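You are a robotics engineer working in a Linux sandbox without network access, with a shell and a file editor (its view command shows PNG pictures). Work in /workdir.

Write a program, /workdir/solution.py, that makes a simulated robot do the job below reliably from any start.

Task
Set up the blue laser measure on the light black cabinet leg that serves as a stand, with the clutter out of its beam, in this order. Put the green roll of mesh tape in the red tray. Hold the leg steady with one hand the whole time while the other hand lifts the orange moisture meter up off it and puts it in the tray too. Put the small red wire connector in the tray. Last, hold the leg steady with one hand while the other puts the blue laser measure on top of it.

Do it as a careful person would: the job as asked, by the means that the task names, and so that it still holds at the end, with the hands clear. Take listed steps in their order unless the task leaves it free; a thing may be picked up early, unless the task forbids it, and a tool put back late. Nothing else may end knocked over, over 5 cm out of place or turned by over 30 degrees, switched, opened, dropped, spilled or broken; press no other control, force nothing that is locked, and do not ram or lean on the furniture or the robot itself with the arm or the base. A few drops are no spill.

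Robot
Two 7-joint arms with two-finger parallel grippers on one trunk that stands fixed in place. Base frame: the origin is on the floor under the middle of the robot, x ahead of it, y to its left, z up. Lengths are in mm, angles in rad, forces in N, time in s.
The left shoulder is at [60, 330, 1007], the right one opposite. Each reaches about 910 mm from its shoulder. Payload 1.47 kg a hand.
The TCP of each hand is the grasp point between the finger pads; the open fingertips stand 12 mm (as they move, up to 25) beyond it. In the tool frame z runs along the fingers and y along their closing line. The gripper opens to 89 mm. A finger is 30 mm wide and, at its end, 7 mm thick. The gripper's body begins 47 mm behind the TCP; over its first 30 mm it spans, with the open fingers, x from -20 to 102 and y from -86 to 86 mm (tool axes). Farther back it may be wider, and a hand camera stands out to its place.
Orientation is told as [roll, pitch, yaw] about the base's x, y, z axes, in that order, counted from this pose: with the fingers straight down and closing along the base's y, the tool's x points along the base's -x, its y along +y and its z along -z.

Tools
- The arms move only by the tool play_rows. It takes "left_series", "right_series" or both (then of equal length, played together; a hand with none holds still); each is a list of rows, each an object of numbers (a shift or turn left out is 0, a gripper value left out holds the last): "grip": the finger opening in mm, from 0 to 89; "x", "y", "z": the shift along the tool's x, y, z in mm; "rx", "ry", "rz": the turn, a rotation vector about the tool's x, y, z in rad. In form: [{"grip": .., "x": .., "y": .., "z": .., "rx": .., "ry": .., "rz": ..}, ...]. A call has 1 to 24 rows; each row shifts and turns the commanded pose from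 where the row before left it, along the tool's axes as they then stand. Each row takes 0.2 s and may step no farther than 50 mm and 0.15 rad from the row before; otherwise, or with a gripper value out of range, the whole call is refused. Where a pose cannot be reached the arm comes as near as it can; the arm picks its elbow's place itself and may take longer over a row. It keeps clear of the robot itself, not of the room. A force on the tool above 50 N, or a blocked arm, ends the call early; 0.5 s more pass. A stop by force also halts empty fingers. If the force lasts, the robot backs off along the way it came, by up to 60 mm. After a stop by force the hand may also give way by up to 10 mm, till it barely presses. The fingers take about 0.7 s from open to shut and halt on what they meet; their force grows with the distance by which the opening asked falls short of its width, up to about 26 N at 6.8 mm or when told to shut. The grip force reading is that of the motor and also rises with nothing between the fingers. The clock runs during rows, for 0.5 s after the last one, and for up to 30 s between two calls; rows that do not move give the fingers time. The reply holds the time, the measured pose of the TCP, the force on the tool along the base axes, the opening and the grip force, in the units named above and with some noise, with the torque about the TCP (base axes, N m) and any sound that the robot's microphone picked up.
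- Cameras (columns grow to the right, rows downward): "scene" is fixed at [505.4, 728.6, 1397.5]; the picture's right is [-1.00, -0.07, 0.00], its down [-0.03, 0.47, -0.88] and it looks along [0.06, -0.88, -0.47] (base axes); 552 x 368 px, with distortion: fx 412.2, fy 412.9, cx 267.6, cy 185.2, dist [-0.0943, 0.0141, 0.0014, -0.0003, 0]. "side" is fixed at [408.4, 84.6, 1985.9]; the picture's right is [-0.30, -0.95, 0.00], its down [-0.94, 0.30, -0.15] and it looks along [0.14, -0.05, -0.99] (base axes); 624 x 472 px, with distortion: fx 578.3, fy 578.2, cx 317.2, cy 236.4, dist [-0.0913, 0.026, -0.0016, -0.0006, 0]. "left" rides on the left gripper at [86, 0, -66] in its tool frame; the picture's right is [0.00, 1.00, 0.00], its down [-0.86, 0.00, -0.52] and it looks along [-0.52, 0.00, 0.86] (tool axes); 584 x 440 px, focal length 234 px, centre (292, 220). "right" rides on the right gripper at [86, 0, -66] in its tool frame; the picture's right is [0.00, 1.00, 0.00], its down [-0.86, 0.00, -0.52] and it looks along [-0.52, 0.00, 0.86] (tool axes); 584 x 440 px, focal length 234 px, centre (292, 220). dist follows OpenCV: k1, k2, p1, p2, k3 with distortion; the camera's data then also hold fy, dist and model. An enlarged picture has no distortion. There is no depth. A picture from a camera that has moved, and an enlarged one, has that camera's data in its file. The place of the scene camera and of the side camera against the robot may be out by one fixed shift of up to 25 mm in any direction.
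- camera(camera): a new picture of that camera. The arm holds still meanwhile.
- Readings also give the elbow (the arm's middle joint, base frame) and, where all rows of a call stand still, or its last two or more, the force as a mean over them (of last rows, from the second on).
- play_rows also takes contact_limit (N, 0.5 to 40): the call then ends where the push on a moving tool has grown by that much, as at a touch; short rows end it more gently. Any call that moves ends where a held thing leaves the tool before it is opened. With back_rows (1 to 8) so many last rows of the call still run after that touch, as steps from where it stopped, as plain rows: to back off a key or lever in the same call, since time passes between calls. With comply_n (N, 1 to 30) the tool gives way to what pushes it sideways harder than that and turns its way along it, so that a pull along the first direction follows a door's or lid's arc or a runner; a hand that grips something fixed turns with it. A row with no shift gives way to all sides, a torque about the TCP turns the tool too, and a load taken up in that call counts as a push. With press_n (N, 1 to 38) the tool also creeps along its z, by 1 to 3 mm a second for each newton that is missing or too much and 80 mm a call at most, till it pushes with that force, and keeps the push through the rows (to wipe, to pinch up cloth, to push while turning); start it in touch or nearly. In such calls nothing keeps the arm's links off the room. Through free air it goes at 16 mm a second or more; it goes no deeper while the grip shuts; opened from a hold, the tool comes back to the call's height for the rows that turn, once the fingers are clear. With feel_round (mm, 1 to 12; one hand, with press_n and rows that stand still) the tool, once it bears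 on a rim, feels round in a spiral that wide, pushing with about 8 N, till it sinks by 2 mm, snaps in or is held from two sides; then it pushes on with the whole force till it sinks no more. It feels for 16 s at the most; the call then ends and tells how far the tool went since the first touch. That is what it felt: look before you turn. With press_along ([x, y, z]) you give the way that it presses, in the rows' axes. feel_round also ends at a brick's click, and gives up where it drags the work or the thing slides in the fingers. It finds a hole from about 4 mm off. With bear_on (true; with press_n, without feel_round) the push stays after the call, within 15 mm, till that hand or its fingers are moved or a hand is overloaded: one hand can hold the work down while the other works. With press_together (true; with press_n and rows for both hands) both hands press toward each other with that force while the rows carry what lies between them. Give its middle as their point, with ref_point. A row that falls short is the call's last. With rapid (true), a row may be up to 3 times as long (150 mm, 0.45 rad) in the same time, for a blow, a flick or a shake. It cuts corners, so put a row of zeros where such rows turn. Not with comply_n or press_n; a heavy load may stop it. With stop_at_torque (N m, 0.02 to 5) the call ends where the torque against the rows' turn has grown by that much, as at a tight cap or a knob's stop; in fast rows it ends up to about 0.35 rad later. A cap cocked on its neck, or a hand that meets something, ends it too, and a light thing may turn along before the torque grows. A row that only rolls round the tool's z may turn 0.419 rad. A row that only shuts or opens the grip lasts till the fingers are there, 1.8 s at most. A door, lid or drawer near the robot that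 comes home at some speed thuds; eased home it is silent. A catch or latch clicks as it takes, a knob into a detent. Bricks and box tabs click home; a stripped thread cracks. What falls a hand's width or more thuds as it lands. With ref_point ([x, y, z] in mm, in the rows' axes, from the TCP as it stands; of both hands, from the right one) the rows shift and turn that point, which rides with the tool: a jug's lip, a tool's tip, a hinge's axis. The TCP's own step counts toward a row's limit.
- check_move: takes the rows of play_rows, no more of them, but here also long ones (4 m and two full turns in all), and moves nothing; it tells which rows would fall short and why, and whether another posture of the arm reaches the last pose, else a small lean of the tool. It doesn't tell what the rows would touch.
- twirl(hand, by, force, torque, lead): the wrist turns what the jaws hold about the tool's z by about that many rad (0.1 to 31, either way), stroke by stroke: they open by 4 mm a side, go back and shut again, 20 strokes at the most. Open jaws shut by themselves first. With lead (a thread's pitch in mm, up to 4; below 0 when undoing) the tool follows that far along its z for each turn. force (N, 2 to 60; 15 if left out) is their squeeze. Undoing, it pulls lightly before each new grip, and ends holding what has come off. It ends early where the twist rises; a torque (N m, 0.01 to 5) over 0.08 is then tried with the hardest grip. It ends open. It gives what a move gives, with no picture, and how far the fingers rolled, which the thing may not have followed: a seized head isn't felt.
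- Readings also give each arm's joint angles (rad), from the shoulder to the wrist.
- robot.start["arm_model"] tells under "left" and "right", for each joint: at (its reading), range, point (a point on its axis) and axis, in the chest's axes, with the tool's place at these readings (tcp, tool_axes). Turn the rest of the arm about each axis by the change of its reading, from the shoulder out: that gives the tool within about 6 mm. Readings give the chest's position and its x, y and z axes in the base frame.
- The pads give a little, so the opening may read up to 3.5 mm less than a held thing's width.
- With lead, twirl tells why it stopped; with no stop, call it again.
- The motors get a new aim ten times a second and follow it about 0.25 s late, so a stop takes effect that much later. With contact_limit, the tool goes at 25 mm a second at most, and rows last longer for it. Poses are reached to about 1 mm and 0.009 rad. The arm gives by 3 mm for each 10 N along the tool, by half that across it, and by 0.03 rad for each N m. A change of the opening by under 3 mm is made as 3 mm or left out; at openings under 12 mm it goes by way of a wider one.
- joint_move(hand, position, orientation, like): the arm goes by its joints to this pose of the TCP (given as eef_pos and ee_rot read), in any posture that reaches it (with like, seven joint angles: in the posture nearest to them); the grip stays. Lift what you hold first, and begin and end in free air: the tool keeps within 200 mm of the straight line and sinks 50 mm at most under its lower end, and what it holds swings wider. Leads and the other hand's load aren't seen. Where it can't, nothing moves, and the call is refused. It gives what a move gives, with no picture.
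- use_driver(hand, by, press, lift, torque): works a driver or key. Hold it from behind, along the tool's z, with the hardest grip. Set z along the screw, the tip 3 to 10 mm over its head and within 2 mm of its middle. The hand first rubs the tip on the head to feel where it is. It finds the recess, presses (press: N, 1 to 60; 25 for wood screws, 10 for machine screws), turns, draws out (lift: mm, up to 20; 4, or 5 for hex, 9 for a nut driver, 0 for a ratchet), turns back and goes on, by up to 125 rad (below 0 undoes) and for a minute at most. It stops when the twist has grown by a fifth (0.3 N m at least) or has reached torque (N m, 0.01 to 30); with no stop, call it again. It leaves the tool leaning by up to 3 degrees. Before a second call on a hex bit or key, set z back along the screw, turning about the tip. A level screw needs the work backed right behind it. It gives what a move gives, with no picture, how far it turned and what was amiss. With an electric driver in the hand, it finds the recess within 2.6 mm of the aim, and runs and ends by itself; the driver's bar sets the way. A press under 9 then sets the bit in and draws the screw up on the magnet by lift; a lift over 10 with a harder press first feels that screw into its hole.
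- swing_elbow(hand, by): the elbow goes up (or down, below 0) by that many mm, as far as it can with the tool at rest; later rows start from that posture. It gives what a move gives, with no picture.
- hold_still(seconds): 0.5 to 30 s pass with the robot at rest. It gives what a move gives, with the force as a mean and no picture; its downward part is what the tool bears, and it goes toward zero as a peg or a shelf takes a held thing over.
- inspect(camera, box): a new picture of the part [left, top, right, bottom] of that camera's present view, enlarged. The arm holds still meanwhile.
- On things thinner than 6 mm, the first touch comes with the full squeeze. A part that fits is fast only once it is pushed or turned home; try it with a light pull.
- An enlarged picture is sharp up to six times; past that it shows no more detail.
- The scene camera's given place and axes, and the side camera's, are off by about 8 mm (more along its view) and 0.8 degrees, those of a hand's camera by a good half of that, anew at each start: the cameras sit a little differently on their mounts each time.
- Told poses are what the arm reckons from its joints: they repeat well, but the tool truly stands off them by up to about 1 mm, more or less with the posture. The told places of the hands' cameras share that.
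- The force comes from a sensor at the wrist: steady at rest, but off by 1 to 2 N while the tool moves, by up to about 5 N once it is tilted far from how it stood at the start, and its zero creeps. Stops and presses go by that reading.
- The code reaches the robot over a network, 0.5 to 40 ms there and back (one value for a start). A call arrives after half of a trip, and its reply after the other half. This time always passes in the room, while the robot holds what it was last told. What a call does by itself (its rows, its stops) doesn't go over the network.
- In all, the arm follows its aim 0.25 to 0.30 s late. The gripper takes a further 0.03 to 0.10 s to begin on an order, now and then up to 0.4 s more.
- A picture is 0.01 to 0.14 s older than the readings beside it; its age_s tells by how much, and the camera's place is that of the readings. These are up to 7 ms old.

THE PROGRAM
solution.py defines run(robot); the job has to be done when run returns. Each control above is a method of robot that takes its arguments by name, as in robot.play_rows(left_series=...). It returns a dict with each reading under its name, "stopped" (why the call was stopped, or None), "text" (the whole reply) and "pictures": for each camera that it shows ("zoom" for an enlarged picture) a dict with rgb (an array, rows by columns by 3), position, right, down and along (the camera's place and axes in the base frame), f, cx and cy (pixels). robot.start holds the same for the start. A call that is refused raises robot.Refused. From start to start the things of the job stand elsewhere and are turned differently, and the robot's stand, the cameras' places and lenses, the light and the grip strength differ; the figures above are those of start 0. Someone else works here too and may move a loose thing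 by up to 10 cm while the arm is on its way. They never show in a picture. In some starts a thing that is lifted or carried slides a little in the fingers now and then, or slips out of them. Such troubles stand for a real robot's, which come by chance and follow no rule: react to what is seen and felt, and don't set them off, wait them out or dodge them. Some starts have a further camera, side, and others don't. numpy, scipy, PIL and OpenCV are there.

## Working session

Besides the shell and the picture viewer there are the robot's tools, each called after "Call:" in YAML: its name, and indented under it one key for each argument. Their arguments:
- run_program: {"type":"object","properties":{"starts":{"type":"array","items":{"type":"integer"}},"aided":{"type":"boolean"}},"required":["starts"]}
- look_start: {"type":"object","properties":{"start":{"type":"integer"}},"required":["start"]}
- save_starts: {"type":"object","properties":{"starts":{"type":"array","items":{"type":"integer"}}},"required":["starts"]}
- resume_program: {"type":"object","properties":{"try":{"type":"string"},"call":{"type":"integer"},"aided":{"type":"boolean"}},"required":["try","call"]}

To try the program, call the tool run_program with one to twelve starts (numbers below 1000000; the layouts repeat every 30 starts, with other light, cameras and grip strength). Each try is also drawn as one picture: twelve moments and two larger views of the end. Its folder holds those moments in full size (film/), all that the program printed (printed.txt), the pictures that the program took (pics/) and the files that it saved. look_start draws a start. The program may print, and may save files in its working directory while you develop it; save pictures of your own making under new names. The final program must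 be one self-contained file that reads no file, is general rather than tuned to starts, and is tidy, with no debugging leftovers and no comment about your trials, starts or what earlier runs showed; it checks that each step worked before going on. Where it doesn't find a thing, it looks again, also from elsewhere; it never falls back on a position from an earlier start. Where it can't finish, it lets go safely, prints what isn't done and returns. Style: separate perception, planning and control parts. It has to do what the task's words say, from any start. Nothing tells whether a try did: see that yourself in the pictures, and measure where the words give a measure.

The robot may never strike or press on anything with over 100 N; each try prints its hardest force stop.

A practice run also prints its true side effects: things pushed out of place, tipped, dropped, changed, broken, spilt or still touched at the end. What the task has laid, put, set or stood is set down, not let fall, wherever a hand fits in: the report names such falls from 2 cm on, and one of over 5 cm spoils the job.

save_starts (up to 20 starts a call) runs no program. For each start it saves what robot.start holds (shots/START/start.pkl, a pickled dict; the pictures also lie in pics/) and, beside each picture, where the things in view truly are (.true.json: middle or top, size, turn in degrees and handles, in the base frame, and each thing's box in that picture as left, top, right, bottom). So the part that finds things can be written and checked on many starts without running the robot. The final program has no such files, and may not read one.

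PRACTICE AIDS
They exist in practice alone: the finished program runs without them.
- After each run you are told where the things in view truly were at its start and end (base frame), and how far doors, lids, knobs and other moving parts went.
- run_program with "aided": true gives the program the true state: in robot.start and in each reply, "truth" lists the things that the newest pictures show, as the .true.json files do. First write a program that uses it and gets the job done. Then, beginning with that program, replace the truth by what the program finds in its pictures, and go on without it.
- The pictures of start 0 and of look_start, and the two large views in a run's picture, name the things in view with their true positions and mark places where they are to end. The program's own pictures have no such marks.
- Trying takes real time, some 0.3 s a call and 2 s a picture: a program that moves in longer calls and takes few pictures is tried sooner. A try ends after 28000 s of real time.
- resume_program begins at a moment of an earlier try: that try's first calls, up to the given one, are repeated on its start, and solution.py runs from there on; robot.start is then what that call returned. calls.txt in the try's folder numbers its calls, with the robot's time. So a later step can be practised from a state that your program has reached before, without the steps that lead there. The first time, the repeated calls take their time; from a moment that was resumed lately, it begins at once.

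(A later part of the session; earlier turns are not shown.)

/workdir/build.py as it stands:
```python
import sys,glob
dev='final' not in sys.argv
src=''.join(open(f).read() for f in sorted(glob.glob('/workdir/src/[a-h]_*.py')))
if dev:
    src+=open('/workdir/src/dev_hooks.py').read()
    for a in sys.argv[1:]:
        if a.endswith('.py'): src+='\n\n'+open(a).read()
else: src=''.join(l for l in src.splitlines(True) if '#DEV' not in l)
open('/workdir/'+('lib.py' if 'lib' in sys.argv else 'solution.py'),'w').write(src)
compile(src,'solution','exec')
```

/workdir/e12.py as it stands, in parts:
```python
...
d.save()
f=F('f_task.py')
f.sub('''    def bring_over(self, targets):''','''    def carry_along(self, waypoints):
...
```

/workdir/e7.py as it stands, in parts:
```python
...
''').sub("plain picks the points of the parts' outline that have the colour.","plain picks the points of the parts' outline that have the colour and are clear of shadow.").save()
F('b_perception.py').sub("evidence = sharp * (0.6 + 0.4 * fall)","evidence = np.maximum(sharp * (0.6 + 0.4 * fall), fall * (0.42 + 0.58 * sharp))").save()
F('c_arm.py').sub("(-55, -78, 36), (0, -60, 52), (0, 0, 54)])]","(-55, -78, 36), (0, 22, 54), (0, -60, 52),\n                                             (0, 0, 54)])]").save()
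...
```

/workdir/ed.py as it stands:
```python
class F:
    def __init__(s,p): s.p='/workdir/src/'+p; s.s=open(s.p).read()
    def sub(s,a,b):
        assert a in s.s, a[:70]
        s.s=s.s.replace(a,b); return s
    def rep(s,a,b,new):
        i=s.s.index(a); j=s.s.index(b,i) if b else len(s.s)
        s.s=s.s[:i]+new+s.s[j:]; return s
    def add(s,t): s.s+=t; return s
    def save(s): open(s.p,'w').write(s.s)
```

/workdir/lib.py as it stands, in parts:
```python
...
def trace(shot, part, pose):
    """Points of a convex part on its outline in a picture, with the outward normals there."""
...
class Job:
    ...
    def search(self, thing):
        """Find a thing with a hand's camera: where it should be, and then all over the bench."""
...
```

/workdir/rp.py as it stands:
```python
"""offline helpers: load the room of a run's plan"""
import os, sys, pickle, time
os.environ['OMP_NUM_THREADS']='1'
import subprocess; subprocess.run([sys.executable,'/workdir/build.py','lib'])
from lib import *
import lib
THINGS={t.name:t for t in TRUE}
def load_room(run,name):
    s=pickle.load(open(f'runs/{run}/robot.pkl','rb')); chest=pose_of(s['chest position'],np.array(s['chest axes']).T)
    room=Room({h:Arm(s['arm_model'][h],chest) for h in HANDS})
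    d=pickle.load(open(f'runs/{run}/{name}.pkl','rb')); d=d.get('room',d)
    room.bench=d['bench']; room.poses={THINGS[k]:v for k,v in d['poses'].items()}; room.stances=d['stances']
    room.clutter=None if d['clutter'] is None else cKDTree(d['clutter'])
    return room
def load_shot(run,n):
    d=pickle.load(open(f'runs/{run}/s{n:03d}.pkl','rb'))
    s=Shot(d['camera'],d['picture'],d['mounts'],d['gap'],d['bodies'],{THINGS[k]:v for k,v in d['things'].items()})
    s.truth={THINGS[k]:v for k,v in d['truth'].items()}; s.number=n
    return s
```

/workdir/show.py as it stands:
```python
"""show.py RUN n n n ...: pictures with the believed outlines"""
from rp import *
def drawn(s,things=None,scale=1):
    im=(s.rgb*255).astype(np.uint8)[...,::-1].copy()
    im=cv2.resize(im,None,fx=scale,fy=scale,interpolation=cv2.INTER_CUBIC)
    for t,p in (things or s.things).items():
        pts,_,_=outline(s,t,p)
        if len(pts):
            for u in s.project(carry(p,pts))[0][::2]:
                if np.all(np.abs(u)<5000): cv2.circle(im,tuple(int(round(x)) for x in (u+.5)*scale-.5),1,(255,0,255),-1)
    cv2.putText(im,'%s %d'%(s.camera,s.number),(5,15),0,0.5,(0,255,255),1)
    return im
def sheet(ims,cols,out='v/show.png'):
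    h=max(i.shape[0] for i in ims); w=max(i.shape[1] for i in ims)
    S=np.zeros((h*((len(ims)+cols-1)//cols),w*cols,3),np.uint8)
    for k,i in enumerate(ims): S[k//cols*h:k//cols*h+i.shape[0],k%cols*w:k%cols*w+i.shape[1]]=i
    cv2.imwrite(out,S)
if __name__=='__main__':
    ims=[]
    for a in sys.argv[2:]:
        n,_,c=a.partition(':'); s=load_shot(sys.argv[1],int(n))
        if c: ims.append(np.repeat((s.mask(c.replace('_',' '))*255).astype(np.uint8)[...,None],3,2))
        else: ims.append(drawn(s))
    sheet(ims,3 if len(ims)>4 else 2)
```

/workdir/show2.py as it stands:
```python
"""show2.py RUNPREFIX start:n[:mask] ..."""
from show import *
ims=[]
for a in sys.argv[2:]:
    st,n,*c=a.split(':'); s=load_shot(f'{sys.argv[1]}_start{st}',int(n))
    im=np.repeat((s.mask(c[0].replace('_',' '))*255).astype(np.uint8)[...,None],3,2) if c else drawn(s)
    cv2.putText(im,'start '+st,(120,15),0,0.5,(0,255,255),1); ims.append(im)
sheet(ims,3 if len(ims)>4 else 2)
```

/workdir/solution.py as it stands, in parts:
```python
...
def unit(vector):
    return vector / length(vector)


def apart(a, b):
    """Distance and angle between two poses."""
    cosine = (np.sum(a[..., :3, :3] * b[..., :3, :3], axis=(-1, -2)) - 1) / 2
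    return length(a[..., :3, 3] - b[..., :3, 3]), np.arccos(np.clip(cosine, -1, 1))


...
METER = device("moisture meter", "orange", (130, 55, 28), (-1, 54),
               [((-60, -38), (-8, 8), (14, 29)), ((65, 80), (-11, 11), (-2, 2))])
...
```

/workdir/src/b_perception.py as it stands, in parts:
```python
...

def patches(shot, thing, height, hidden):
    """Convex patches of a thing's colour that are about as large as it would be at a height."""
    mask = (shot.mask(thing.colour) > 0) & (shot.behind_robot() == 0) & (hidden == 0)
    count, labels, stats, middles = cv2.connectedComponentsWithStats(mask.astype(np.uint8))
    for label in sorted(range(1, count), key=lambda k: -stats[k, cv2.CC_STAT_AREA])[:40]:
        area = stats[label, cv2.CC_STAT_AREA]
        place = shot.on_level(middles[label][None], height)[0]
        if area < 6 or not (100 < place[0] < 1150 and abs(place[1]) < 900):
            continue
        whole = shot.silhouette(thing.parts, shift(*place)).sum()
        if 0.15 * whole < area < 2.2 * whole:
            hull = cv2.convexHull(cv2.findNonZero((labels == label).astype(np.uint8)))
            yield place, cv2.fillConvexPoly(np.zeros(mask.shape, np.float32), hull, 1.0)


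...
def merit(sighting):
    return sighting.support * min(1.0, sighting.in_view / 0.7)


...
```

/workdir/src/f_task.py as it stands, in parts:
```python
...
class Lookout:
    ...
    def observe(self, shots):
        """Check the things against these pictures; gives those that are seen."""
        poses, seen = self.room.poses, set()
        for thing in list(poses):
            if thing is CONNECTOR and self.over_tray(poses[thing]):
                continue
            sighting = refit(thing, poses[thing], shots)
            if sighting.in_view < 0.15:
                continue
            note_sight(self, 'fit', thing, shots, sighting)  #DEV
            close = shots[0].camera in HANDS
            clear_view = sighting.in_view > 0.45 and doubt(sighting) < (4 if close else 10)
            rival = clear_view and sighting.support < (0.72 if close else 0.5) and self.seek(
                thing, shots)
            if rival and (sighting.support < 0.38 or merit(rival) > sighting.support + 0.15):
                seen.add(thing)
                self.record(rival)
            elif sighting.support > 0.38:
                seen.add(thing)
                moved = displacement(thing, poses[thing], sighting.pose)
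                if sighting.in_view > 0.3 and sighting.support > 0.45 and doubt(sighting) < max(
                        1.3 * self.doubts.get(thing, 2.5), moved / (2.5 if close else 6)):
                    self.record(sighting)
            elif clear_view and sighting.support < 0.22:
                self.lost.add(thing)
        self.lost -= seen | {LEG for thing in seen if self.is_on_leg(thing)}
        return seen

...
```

```bash
cd /workdir && sed -n '/set down True \[-0.1 -1.  -0.9\]/,$p' runs/036_start146/trace.txt | cut -c1-170; python show2.py 036 146:77 146:78 146:79 146:80
```

```text
273.4|  34 set down True [-0.1 -1.  -0.9]
275.4|  34   > l play_ 6 [ 711.4   35.7 1019.4] F [0.  0.5 0. ] g 76.80   
277.7|  34   > l play_ 9 [ 663.8   35.4 1070.7] F [0.2 0.5 0. ] g 76.80   
277.7|  34       fit tray l77 [507.4 -77.  920. ] 140 up 1 sup 0.66 view 0.23 moved 2.33 err [-1.6 -2.  -0. ]
277.7|  34       fit measure l77 [ 742.    36.5 1005. ] -0 up 1 sup 0.87 view 0.84 moved 0.53 err [-1.  -0.5 -0. ]
279.4|  34   > l joint 0 [ 553.1  160.2 1127.9] F [0.  0.5 0. ] g 76.80  dq 0.01  
282.2|  34   > l joint 0 [ 222.5  533.7 1056.4] F [-0.1  0.1 -0.1] g 76.80  dq 0.03  
284.0|  34   > l play_ 1 [ 221.6  533.5 1057.1] F [ 0.   0.2 -0.2] g 88.80   
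286.6|  34   > r play_ 6 [741.4  25.1 941.8] F [-0.1 -0.2  0.4] g 77.60   
289.1|  34   > r play_ 10 [738.1 -52.2 962.7] F [ 0.1 -0.2  0.6] g 77.60   
289.1|  34       fit leg r78 [742.9  38.6 940. ] -0 up 1 sup 1.00 view 0.69 moved 1.93 err [0.9 1.6 0. ]
289.1|  34       fit measure r78 [ 743.4   37.1 1005. ] -1 up 1 sup 0.63 view 1.00 moved 1.52 err [ 0.4  0.1 -0. ]
289.1|  35       spot measure r78 [ 743.5   24.3 1017.5] -180 up 0 sup 0.57 view 1.00 moved 17.50 err [  0.5 -12.7  12.5]
291.8|  35   > r joint 0 [ 609.  -173.4 1046.5] F [0.1 0.  0.3] g 77.60  dq 0.01  
294.4|  35   > r joint 0 [ 221.5 -534.  1056.8] F [0.1 0.3 0. ] g 77.60  dq 0.03  
295.4|  35   > r play_ 1 [ 221.5 -534.  1057.6] F [0.2 0.  0. ] g 88.80   Traceback (most recent call last):
  File "/workdir/show2.py", line 5, in <module>
    st,n,*c=a.split(':'); s=load_shot(f'{sys.argv[1]}_start{st}',int(n))
                            ~~~~~~~~~^^^^^^^^^^^^^^^^^^^^^^^^^^^^^^^^^^^
  File "/workdir/rp.py", line 16, in load_shot
    d=pickle.load(open(f'runs/{run}/s{n:03d}.pkl','rb'))
                  ~~~~^^^^^^^^^^^^^^^^^^^^^^^^^^^^^^^^^
FileNotFoundError: [Errno 2] No such file or directory: 'runs/036_start146/s079.pkl'
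```

View /workdir/v/show.png

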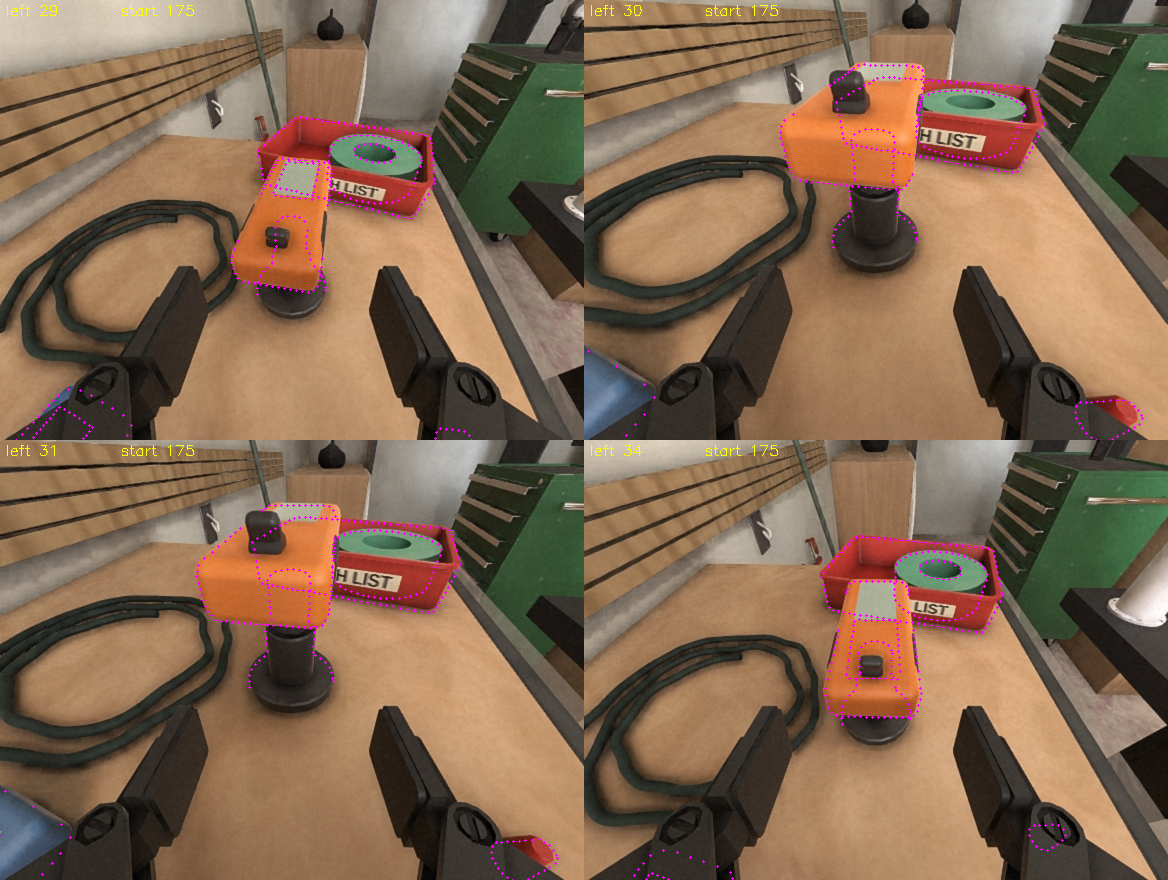

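```bash
cd /workdir && cat > q38.py <<'EOF'
import glob,re
for f in sorted(glob.glob('runs/0[23]*/trace.txt')):
    L=open(f).read().split('\n')
    for a,b in zip(L,L[1:]):
        m=re.search(r'fit (meter|measure) (\S+) \[.*?\] (-?\d+) up (\S+) sup (\S+) view (\S+)',a); n=re.search(r'spot (meter|measure) (\S+) \[.*?\] (-?\d+) up (\S+) sup (\S+) view (\S+) moved (\S+)',b)
        if m and n and m[1]==n[1] and m[2]==n[2] and n[7]!='-' and float(n[7])<10:
            d=abs((int(m[3])-int(n[3])+180)%360-180)
            if d>150 and (float(n[5])*min(1,float(n[6])/.7)>float(m[5])+.15 or float(m[5])<.38): print(f.split('/')[1],m[1],m[2],m[5],n[5],n[7])
EOF
python q38.py; cat src/a_geometry.py | sed -n 1,363p
```

```text
036_start175 meter l30 0.65 0.88 1.96
036_start175 meter l34 0.58 0.80 1.15
"""Clear a bench into the tray and set the laser measure on the cabinet leg.

The file has five parts: geometry, perception, planning, control and the task.
Lengths are in mm and angles in rad; a pose is a 4 x 4 matrix in the base frame.
"""
import contextlib
import copy
import functools
import itertools
import re
from collections import Counter
from types import SimpleNamespace

import cv2
import numpy as np
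from scipy.sparse.csgraph import dijkstra
from scipy.spatial import cKDTree
from scipy.spatial.distance import cdist
from scipy.spatial.transform import Rotation

# ======================================================================================
# Geometry: poses, and the shapes of the hand and of the things
# ======================================================================================

HANDS = ("left", "right")
UP = np.array([0.0, 0.0, 1.0])
UPRIGHT = np.eye(4)
BENCH_TOP = 890.0


def other(hand):
    return HANDS[hand == "left"]


def pose_of(position=(0, 0, 0), rotation=None):
    pose = np.eye(4)
    pose[:3, 3] = position
    if rotation is not None:
        pose[:3, :3] = rotation
    return pose


def turn(x=0.0, y=0.0, z=0.0):
    """The pose that turns by this rotation vector."""
    return pose_of(rotation=cv2.Rodrigues(np.array([x, y, z], float))[0])


def shift(x=0.0, y=0.0, z=0.0):
    return pose_of((x, y, z))


def nudge(step):
    return shift(*step[:3]) @ turn(*step[3:])


def invert(pose):
    return np.linalg.inv(pose)


def carry(pose, points):
    """Points given in the frame of a pose (or of a stack of poses), in the outer frame."""
    return points @ np.swapaxes(pose[..., :3, :3], -1, -2) + pose[..., None, :3, 3]


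def heading(vector):
    return np.arctan2(vector[..., 1], vector[..., 0])


def wrap(angle):
    return (angle + np.pi) % (2 * np.pi) - np.pi


def length(vectors):
    return np.sqrt(np.einsum("...i,...i", vectors, vectors))


def unit(vector):
    return vector / length(vector)


def apart(a, b):
    """Distance and angle between two poses."""
    cosine = (np.sum(a[..., :3, :3] * b[..., :3, :3], axis=(-1, -2)) - 1) / 2
    return length(a[..., :3, 3] - b[..., :3, 3]), np.arccos(np.clip(cosine, -1, 1))


def blend(a, b, share):
    """The pose that lies this share of the straight way from a to b; a stack for many shares."""
    share = np.asarray(share, float)[..., None]
    spin = cv2.Rodrigues(a[:3, :3].T @ b[:3, :3])[0].ravel()
    poses = np.tile(a, share.shape[:-1] + (1, 1))
    poses[..., :3, :3] = a[:3, :3] @ Rotation.from_rotvec(share * spin).as_matrix()
    poses[..., :3, 3] += share * (b - a)[:3, 3]
    return poses


def subdivided(poses, step, angle_step):
    """A stack of poses on the straight ways through the given ones, in steps of at most this."""
    steps = [poses[0][None]]
    for a, b in zip(poses, poses[1:]):
        distance, angle = apart(a, b)
        count = int(np.ceil(max(distance / step, angle / angle_step, 1e-6)))
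        steps.append(blend(a, b, np.arange(1, count + 1) / count))
    return np.concatenate(steps)


def aimed(position, azimuth, tilt=0.0, roll=0.0):
    """A tool pose: fingers down, camera toward the azimuth, fingers swung that way by tilt."""
    return (shift(*position) @ turn(z=azimuth) @ turn(x=roll) @ turn(y=-tilt)
            @ np.diag([1.0, -1.0, -1.0, 1.0]))


def ring(radius, z, count=32):
    angle = np.arange(count) * 2 * np.pi / count
    return np.c_[radius * np.cos(angle), radius * np.sin(angle), np.full(count, z)]


def drum(radius, low, high):
    return np.vstack([ring(radius, low), ring(radius, high)])


def rounded_rectangle(long, wide, radius, z):
    quarter = np.radians([0, 30, 60, 90])
    corners = [np.c_[sx * (long / 2 - radius) + radius * np.cos(quarter + k * np.pi / 2),
                     sy * (wide / 2 - radius) + radius * np.sin(quarter + k * np.pi / 2),
                     np.full(4, z)]
               for k, (sx, sy) in enumerate([(1, 1), (-1, 1), (-1, -1), (1, -1)])]
    return np.vstack(corners)


def rounded_box(long, wide, high, radius):
    layers = []
    for angle, side in itertools.product(np.radians([0, 45, 88]), (-1, 1)):
        inset = 2 * radius * (1 - np.cos(angle))
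        z = side * (high / 2 - radius + radius * np.sin(angle))
        layers.append(rounded_rectangle(long - inset, wide - inset, radius * np.cos(angle), z))
    return np.vstack(layers)


def corners(xs, ys, zs):
    return np.array(list(itertools.product(xs, ys, zs)), float)


def edges(xs, ys, zs, spacing=12.0):
    """Points along the edges of a box."""
    spans = (xs, ys, zs)
    points = []
    for axis, (low, high) in enumerate(spans):
        marks = np.linspace(low, high, int(np.ceil(abs(high - low) / spacing)) + 1)
        points.append(corners(*spans[:axis], marks, *spans[axis + 1:]))
    return np.unique(np.vstack(points), axis=0)


def balls(points, radius=0.0):
    """Rows of x, y, z and radius."""
    points = np.asarray(points, float)
    return np.c_[points, np.broadcast_to(radius, len(points))]


def bounds(group):
    """The low and the high corner of the box round a group of balls (or a stack of groups)."""
    *middles, radii = np.ascontiguousarray(np.moveaxis(group, -1, 0))
    return (np.stack([(values - radii).min(axis=-1, initial=1e6) for values in middles], -1),
            np.stack([(values + radii).max(axis=-1, initial=-1e6) for values in middles], -1))


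def from_slabs(*beyond):
    """Signed distance from a solid, given how far points lie beyond each of its slabs."""
    outside = np.sqrt(sum(np.square(np.maximum(part, 0)) for part in beyond))
    return outside + np.minimum(functools.reduce(np.maximum, beyond), 0)


def from_span(values, span):
    return np.abs(values - (span[0] + span[1]) / 2) - (span[1] - span[0]) / 2


def from_box(points, *spans):
    return from_slabs(*[from_span(points[..., axis], span) for axis, span in enumerate(spans)])


def from_tube(points, radii, zs):
    radius = np.hypot(points[..., 0], points[..., 1])
    return from_slabs(from_span(radius, radii), from_span(points[..., 2], zs))


def from_drum(points, radius, zs):
    return from_tube(points, (-radius, radius), zs)


class Shape:
    """What a camera sees: convex parts of one colour, and parts that hide them.

    mark is a flat outline on the top, where the colour ends too: a display or a hole.
    face is the top's own outline, where that shows better from above than the whole does.
    plain picks the points of the parts' outline that have the colour and are clear of shadow.
    """

    def __init__(self, colour, parts, covers=(), mark=None, face=None, plain=None):
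        self.colour, self.parts, self.covers = colour, parts, list(covers)
        self.mark, self.face, self.plain = mark, face, plain


class Thing(Shape):
    """A thing of the job. Its frame lies in its middle, z up, x along its length.

    distance tells how far points are from it, skin holds points along its edges, and bare
    the points of its top where a finger may press.
    """

    def __init__(self, name, size, distance, skin, bare=None, **looks):
        super().__init__(**looks)
        self.bare = bare
        self.name, self.size, self.distance, self.skin = name, np.array(size), distance, skin
        self.round = size[0] == size[1]
        self.radius = length(skin).max()

    def foot(self, poses):
        """The height of its lowest point in a pose (or in a stack of poses)."""
        return carry(poses, np.vstack(self.parts))[..., 2].min(axis=-1)

    def standing(self, x, y, level, yaw=0.0, attitude=UPRIGHT):
        """Its pose at rest on a level."""
        return shift(x, y, level - self.foot(attitude)) @ turn(z=yaw) @ attitude


def device(name, colour, size, display, fittings):
    """A hand-held device: a rounded box with a display, dark grips, switches and pins."""
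    boxes = [tuple((-side / 2, side / 2) for side in size)] + fittings
    return Thing(name, size, lambda p: np.minimum.reduce([from_box(p, *box) for box in boxes]),
                 np.vstack([edges(*box) for box in boxes]),
                 corners((18, 38), (0,), (size[2] / 2,)), colour=colour,
                 parts=[rounded_box(*size, 6.5)],
                 mark=corners(display, (-15.4, 15.4), (size[2] / 2 + 0.3,)),
                 plain=lambda p: (from_span(p[:, 0], (-48, -2)) > 0) | (np.abs(p[:, 1]) < 18))


TRAY_INSIDE = ((-126, 126), (-86, 86), (-26, 300))
TRAY_FLOOR = BENCH_TOP + 4
TAPE_RADII = (34.0, 75.0)
LEG_DRUMS = ((37.5, (-50, -40)), (18.5, (-45, 9)), (14.5, (0, 50)))
LEG_TOP = BENCH_TOP + 100

TRAY = Thing("red tray", (268, 188, 60),
             lambda p: np.maximum(from_box(p, (-134, 134), (-94, 94), (-30, 30)),
                                  -from_box(p, *TRAY_INSIDE)),
             edges((-130, 130), (-90, 90), (-30, 30), 30), colour="red",
             parts=[np.vstack([rounded_rectangle(268, 188, 15, 30),
                               rounded_rectangle(268, 188, 15, 26),
                               rounded_rectangle(258, 178, 10, -30)])])
TAPE = Thing("mesh tape", (150, 150, 50), lambda p: from_tube(p, TAPE_RADII, (-25, 25)),
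             drum(75, -25, 25), ring(54, 25, 12), colour="green",
             parts=[drum(74.6, -25, 25)], mark=ring(34.3, 25), face=ring(74.6, 25))
METER = device("moisture meter", "orange", (130, 55, 28), (-1, 54),
               [((-60, -38), (-8, 8), (14, 29)), ((65, 80), (-11, 11), (-2, 2))])
LASER = device("laser measure", "blue", (125, 55, 30), (-1, 52),
               [((-55, -38), (-8, 8), (15, 30)), ((-25, -7), (-9, 9), (15, 24))])
CONNECTOR = Thing("wire connector", (17, 17, 26), lambda p: from_drum(p, 9.0, (-13, 13)),
                  np.vstack([ring(8.5, -13, 8), ring(5, 13, 8)]), colour="red",
                  parts=[np.vstack([ring(8, -13, 16), ring(4.3, 13, 16)])])
LEG = Thing("cabinet leg", (75, 75, 100),
            lambda p: np.minimum.reduce([from_drum(p, *part) for part in LEG_DRUMS]),
            np.vstack([ring(radius, z, 12) for radius, zs in LEG_DRUMS for z in zs]),
            colour="black", parts=[np.vstack([drum(37.5, -50, -42), ring(35.5, -40)]),
                                   drum(18.5, -45, 8),
                                   np.vstack([drum(13.7, 0, 47), ring(12.5, 49)])],
            plain=lambda p: p[:, 2] > -49.5)

# Fixed parts of the workplace, as boxes in the frame of the bench's free front corner.
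FIXTURES = {
    "bench": ((-2500, 0), (0, 620), (-900, 0)),
    "bench's edging": ((-2500, 6), (-6, 20), (-60, 0)),
    "side counter": ((-2500, -690), (-700, 0), (-900, 0)),
    "robot's stand": ((-2500, 2500), (-2500, 2500), (-900, -130)),
    "wall": ((-2500, 2500), (615, 900), (-900, 1500)),
    "wall rail": ((-2500, 2500), (584, 620), (52, 180)),
    "tools by the wall": ((30, 2500), (545, 620), (-900, 1500)),
    "wall cabinet": ((-2500, -190), (225, 620), (530, 1500)),
    "dust sheet": ((-2500, 25), (190, 240), (455, 1500)),
    "dust sheet's hem": ((-400, 10), (200, 230), (440, 1500)),
    "dust sheet's low point": ((-400, -50), (200, 230), (421, 1500)),
}

# How things can rest. A device may lie on a side, or tilted on its keys; the laser also stands.
LYING = [UPRIGHT, turn(x=np.pi / 2), turn(x=-np.pi / 2), turn(y=0.135) @ turn(x=np.pi)]
ON_END = [turn(y=-np.pi / 2), turn(y=np.pi / 2)]
ATTITUDES = {TRAY: [UPRIGHT], LEG: [UPRIGHT], TAPE: [UPRIGHT], METER: LYING,
             LASER: LYING + ON_END, CONNECTOR: [UPRIGHT, ON_END[1]]}


def resting_attitude(thing, pose):
    """Of the ways in which a thing can lie flat, the one nearest to a pose."""
    return max(ATTITUDES[thing], key=lambda attitude: attitude[2, :3] @ pose[2, :3])


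OPEN = 89.0
HAND_CAMERA = pose_of((86.3, 0, -66), [[0, -0.856, -0.517], [1, 0, 0], [0, -0.517, 0.856]])


def fingertip(gap):
    """How far the fingertips stand beyond the TCP; they swing forward as the jaws close."""
    return np.sqrt(55.0 ** 2 - (gap / 2 - 9) ** 2) - 30


def fingers(gap):
    """The two fingers as a camera sees them, in the tool frame."""
    tip, parts, covers = fingertip(gap) - 2.5, [], []
    for side in (-1, 1):
        def across(near, far):
            return side * (gap / 2 + near), side * (gap / 2 + far)
        parts += [corners((-15.1, 15.1), across(2, 7.1), (tip - 41, tip)),
                  corners((-14.5, 14.5), across(-0.1, 3), (tip - 40, tip + 0.5))]
        covers += [corners((-11, 11), across(3, 15), (tip - 45, tip - 8)),
                   corners((-18, 18), across(-1, 22), (tip - 75, tip - 36))]
    return Shape("grey", parts, covers + [corners((0, 22), (-44, 44), (-49, -47))])


def linkage(gap):
    """The knuckle of one finger and the bend of its link, in the tool frame."""
    return (np.array([0, gap / 2 + 9, fingertip(gap) - 48]),
            np.array([0, np.interp(gap, (0, 38, 60, 89), (45, 63, 71, 81)),
                      np.interp(gap, (0, 38, 60, 89), (-45, -53, -61, -74))]))


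@functools.lru_cache(maxsize=None)
def hand_balls(gap):
    """Balls that make up the hand in detail, in the tool frame."""
    tip, inner = fingertip(gap), gap / 2
    knuckle, bend = linkage(gap)
    side = np.vstack([
        balls(edges((-15, 15), (inner, inner + 7), (tip - 41, tip), 11)),
        balls(corners((-9, 9), (inner + 13,), tip - np.arange(9, 46, 9))),
        balls(corners((-15, 0, 15), (inner + 17,), (tip - 47,))),
        balls(knuckle + corners((-7, 7), (0,), (0,)), 9),
        balls(np.linspace(knuckle, bend, 5)[1:], 8),
        balls(np.linspace(bend, (0, 45, -90), 3)[1:], 10)])
    palm = np.vstack([
        balls(corners((-21, 4, 30), np.linspace(-50, 50, 7), (-48,)), 2),
        balls(corners((4,), (-28, 0, 28), (-73,)), 27),
        balls(corners((0,), (-17, 17), (-110,)), 38),
        balls(corners((-57, -33), (-17, 0, 17), (-122, -83)), 2),
        balls([(x, y, z) for x, z in ((76, -79), (98, -67), (110, -89), (88, -101))
               for y in (-16, 0, 16)], 4),
        balls([(93, 0, -84), (68, 0, -104), (45, 0, -119)], 17),
        balls(corners((0,), (0,), (-150, -185, -220, -253)), 46)])
    return np.vstack([side, side * [1, -1, 1, 1], palm])


@functools.lru_cache(maxsize=None)
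def hand_bulk(gap):
    """A few large balls that enclose the hand, in the tool frame."""
    knuckle, bend = linkage(gap)
    side = np.vstack([balls(corners((0,), (gap / 2 + 5,), fingertip(gap) - np.array([11, 30])), 19),
                      balls(np.linspace(knuckle, bend, 3), (19, 14, 14)),
                      balls([(4, 24, -78)], 40)])
    return np.vstack([side, side * [1, -1, 1, 1],
                      balls([(-45, 0, -102), (93, 0, -84), (58, 0, -110)], (28, 26, 22)),
                      balls(corners((0,), (0,), (-115, -160, -205, -253)), 48)])


def placed(poses, shape):
    """Balls given in the frame of a pose (or of a stack of poses), in the outer frame."""
    middles = carry(poses, shape[:, :3])
    return np.concatenate([middles, np.broadcast_to(shape[:, 3:], middles.shape[:-1] + (1,))], -1)
```

```bash
cd /workdir && cat > e13.py <<'EOF'
from ed import F
b=F('b_perception.py')
b.sub('''def patches(shot, thing, height, hidden):''','''def may_be_mixed_up(one, another):
    """Whether two sightings share a place and are too flat a view to tell a thing's ends apart."""
    heights = [unit((shot.pose - one.pose)[:3, 3])[2] for shot in one.shots]
    return apart(one.pose, another.pose)[0] < 8 and max(heights) < 0.5


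def patches(shot, thing, height, hidden):''')
b.save()
f=F('f_task.py')
f.sub('''            if rival and (sighting.support < 0.38 or merit(rival) > sighting.support + 0.15):
''','''            if rival and (sighting.support < 0.38 or merit(rival) > sighting.support + 0.15
                          and not may_be_mixed_up(sighting, rival)):
''')
f.save()
EOF
python e13.py && cat > q39.py <<'EOF'
from rp import *
for n in (29,30,31,34):
    s=load_shot('036_start175',n); p=s.things[METER]
    print(n, unit((s.pose-p)[:3,3])[2])
EOF
python q39.py; python build.py final; wc solution.py; awk 'length($0)>100' solution.py; grep -n "DEV\|note(\|note_\|print(\|open(\|truth\|pickle" solution.py
```

```text
29 0.6390216032132207
30 0.2918953179521546
31 0.29082629610311383
34 0.6444667946583901
  2846  15347 133805 solution.py
2812:                print(f"Trying again to {described(step)}: {setback}")
2840:        print("Stopping:", reason)
2844:        print("Not done:", described(step))
2846:        print("All four steps are done.")
```

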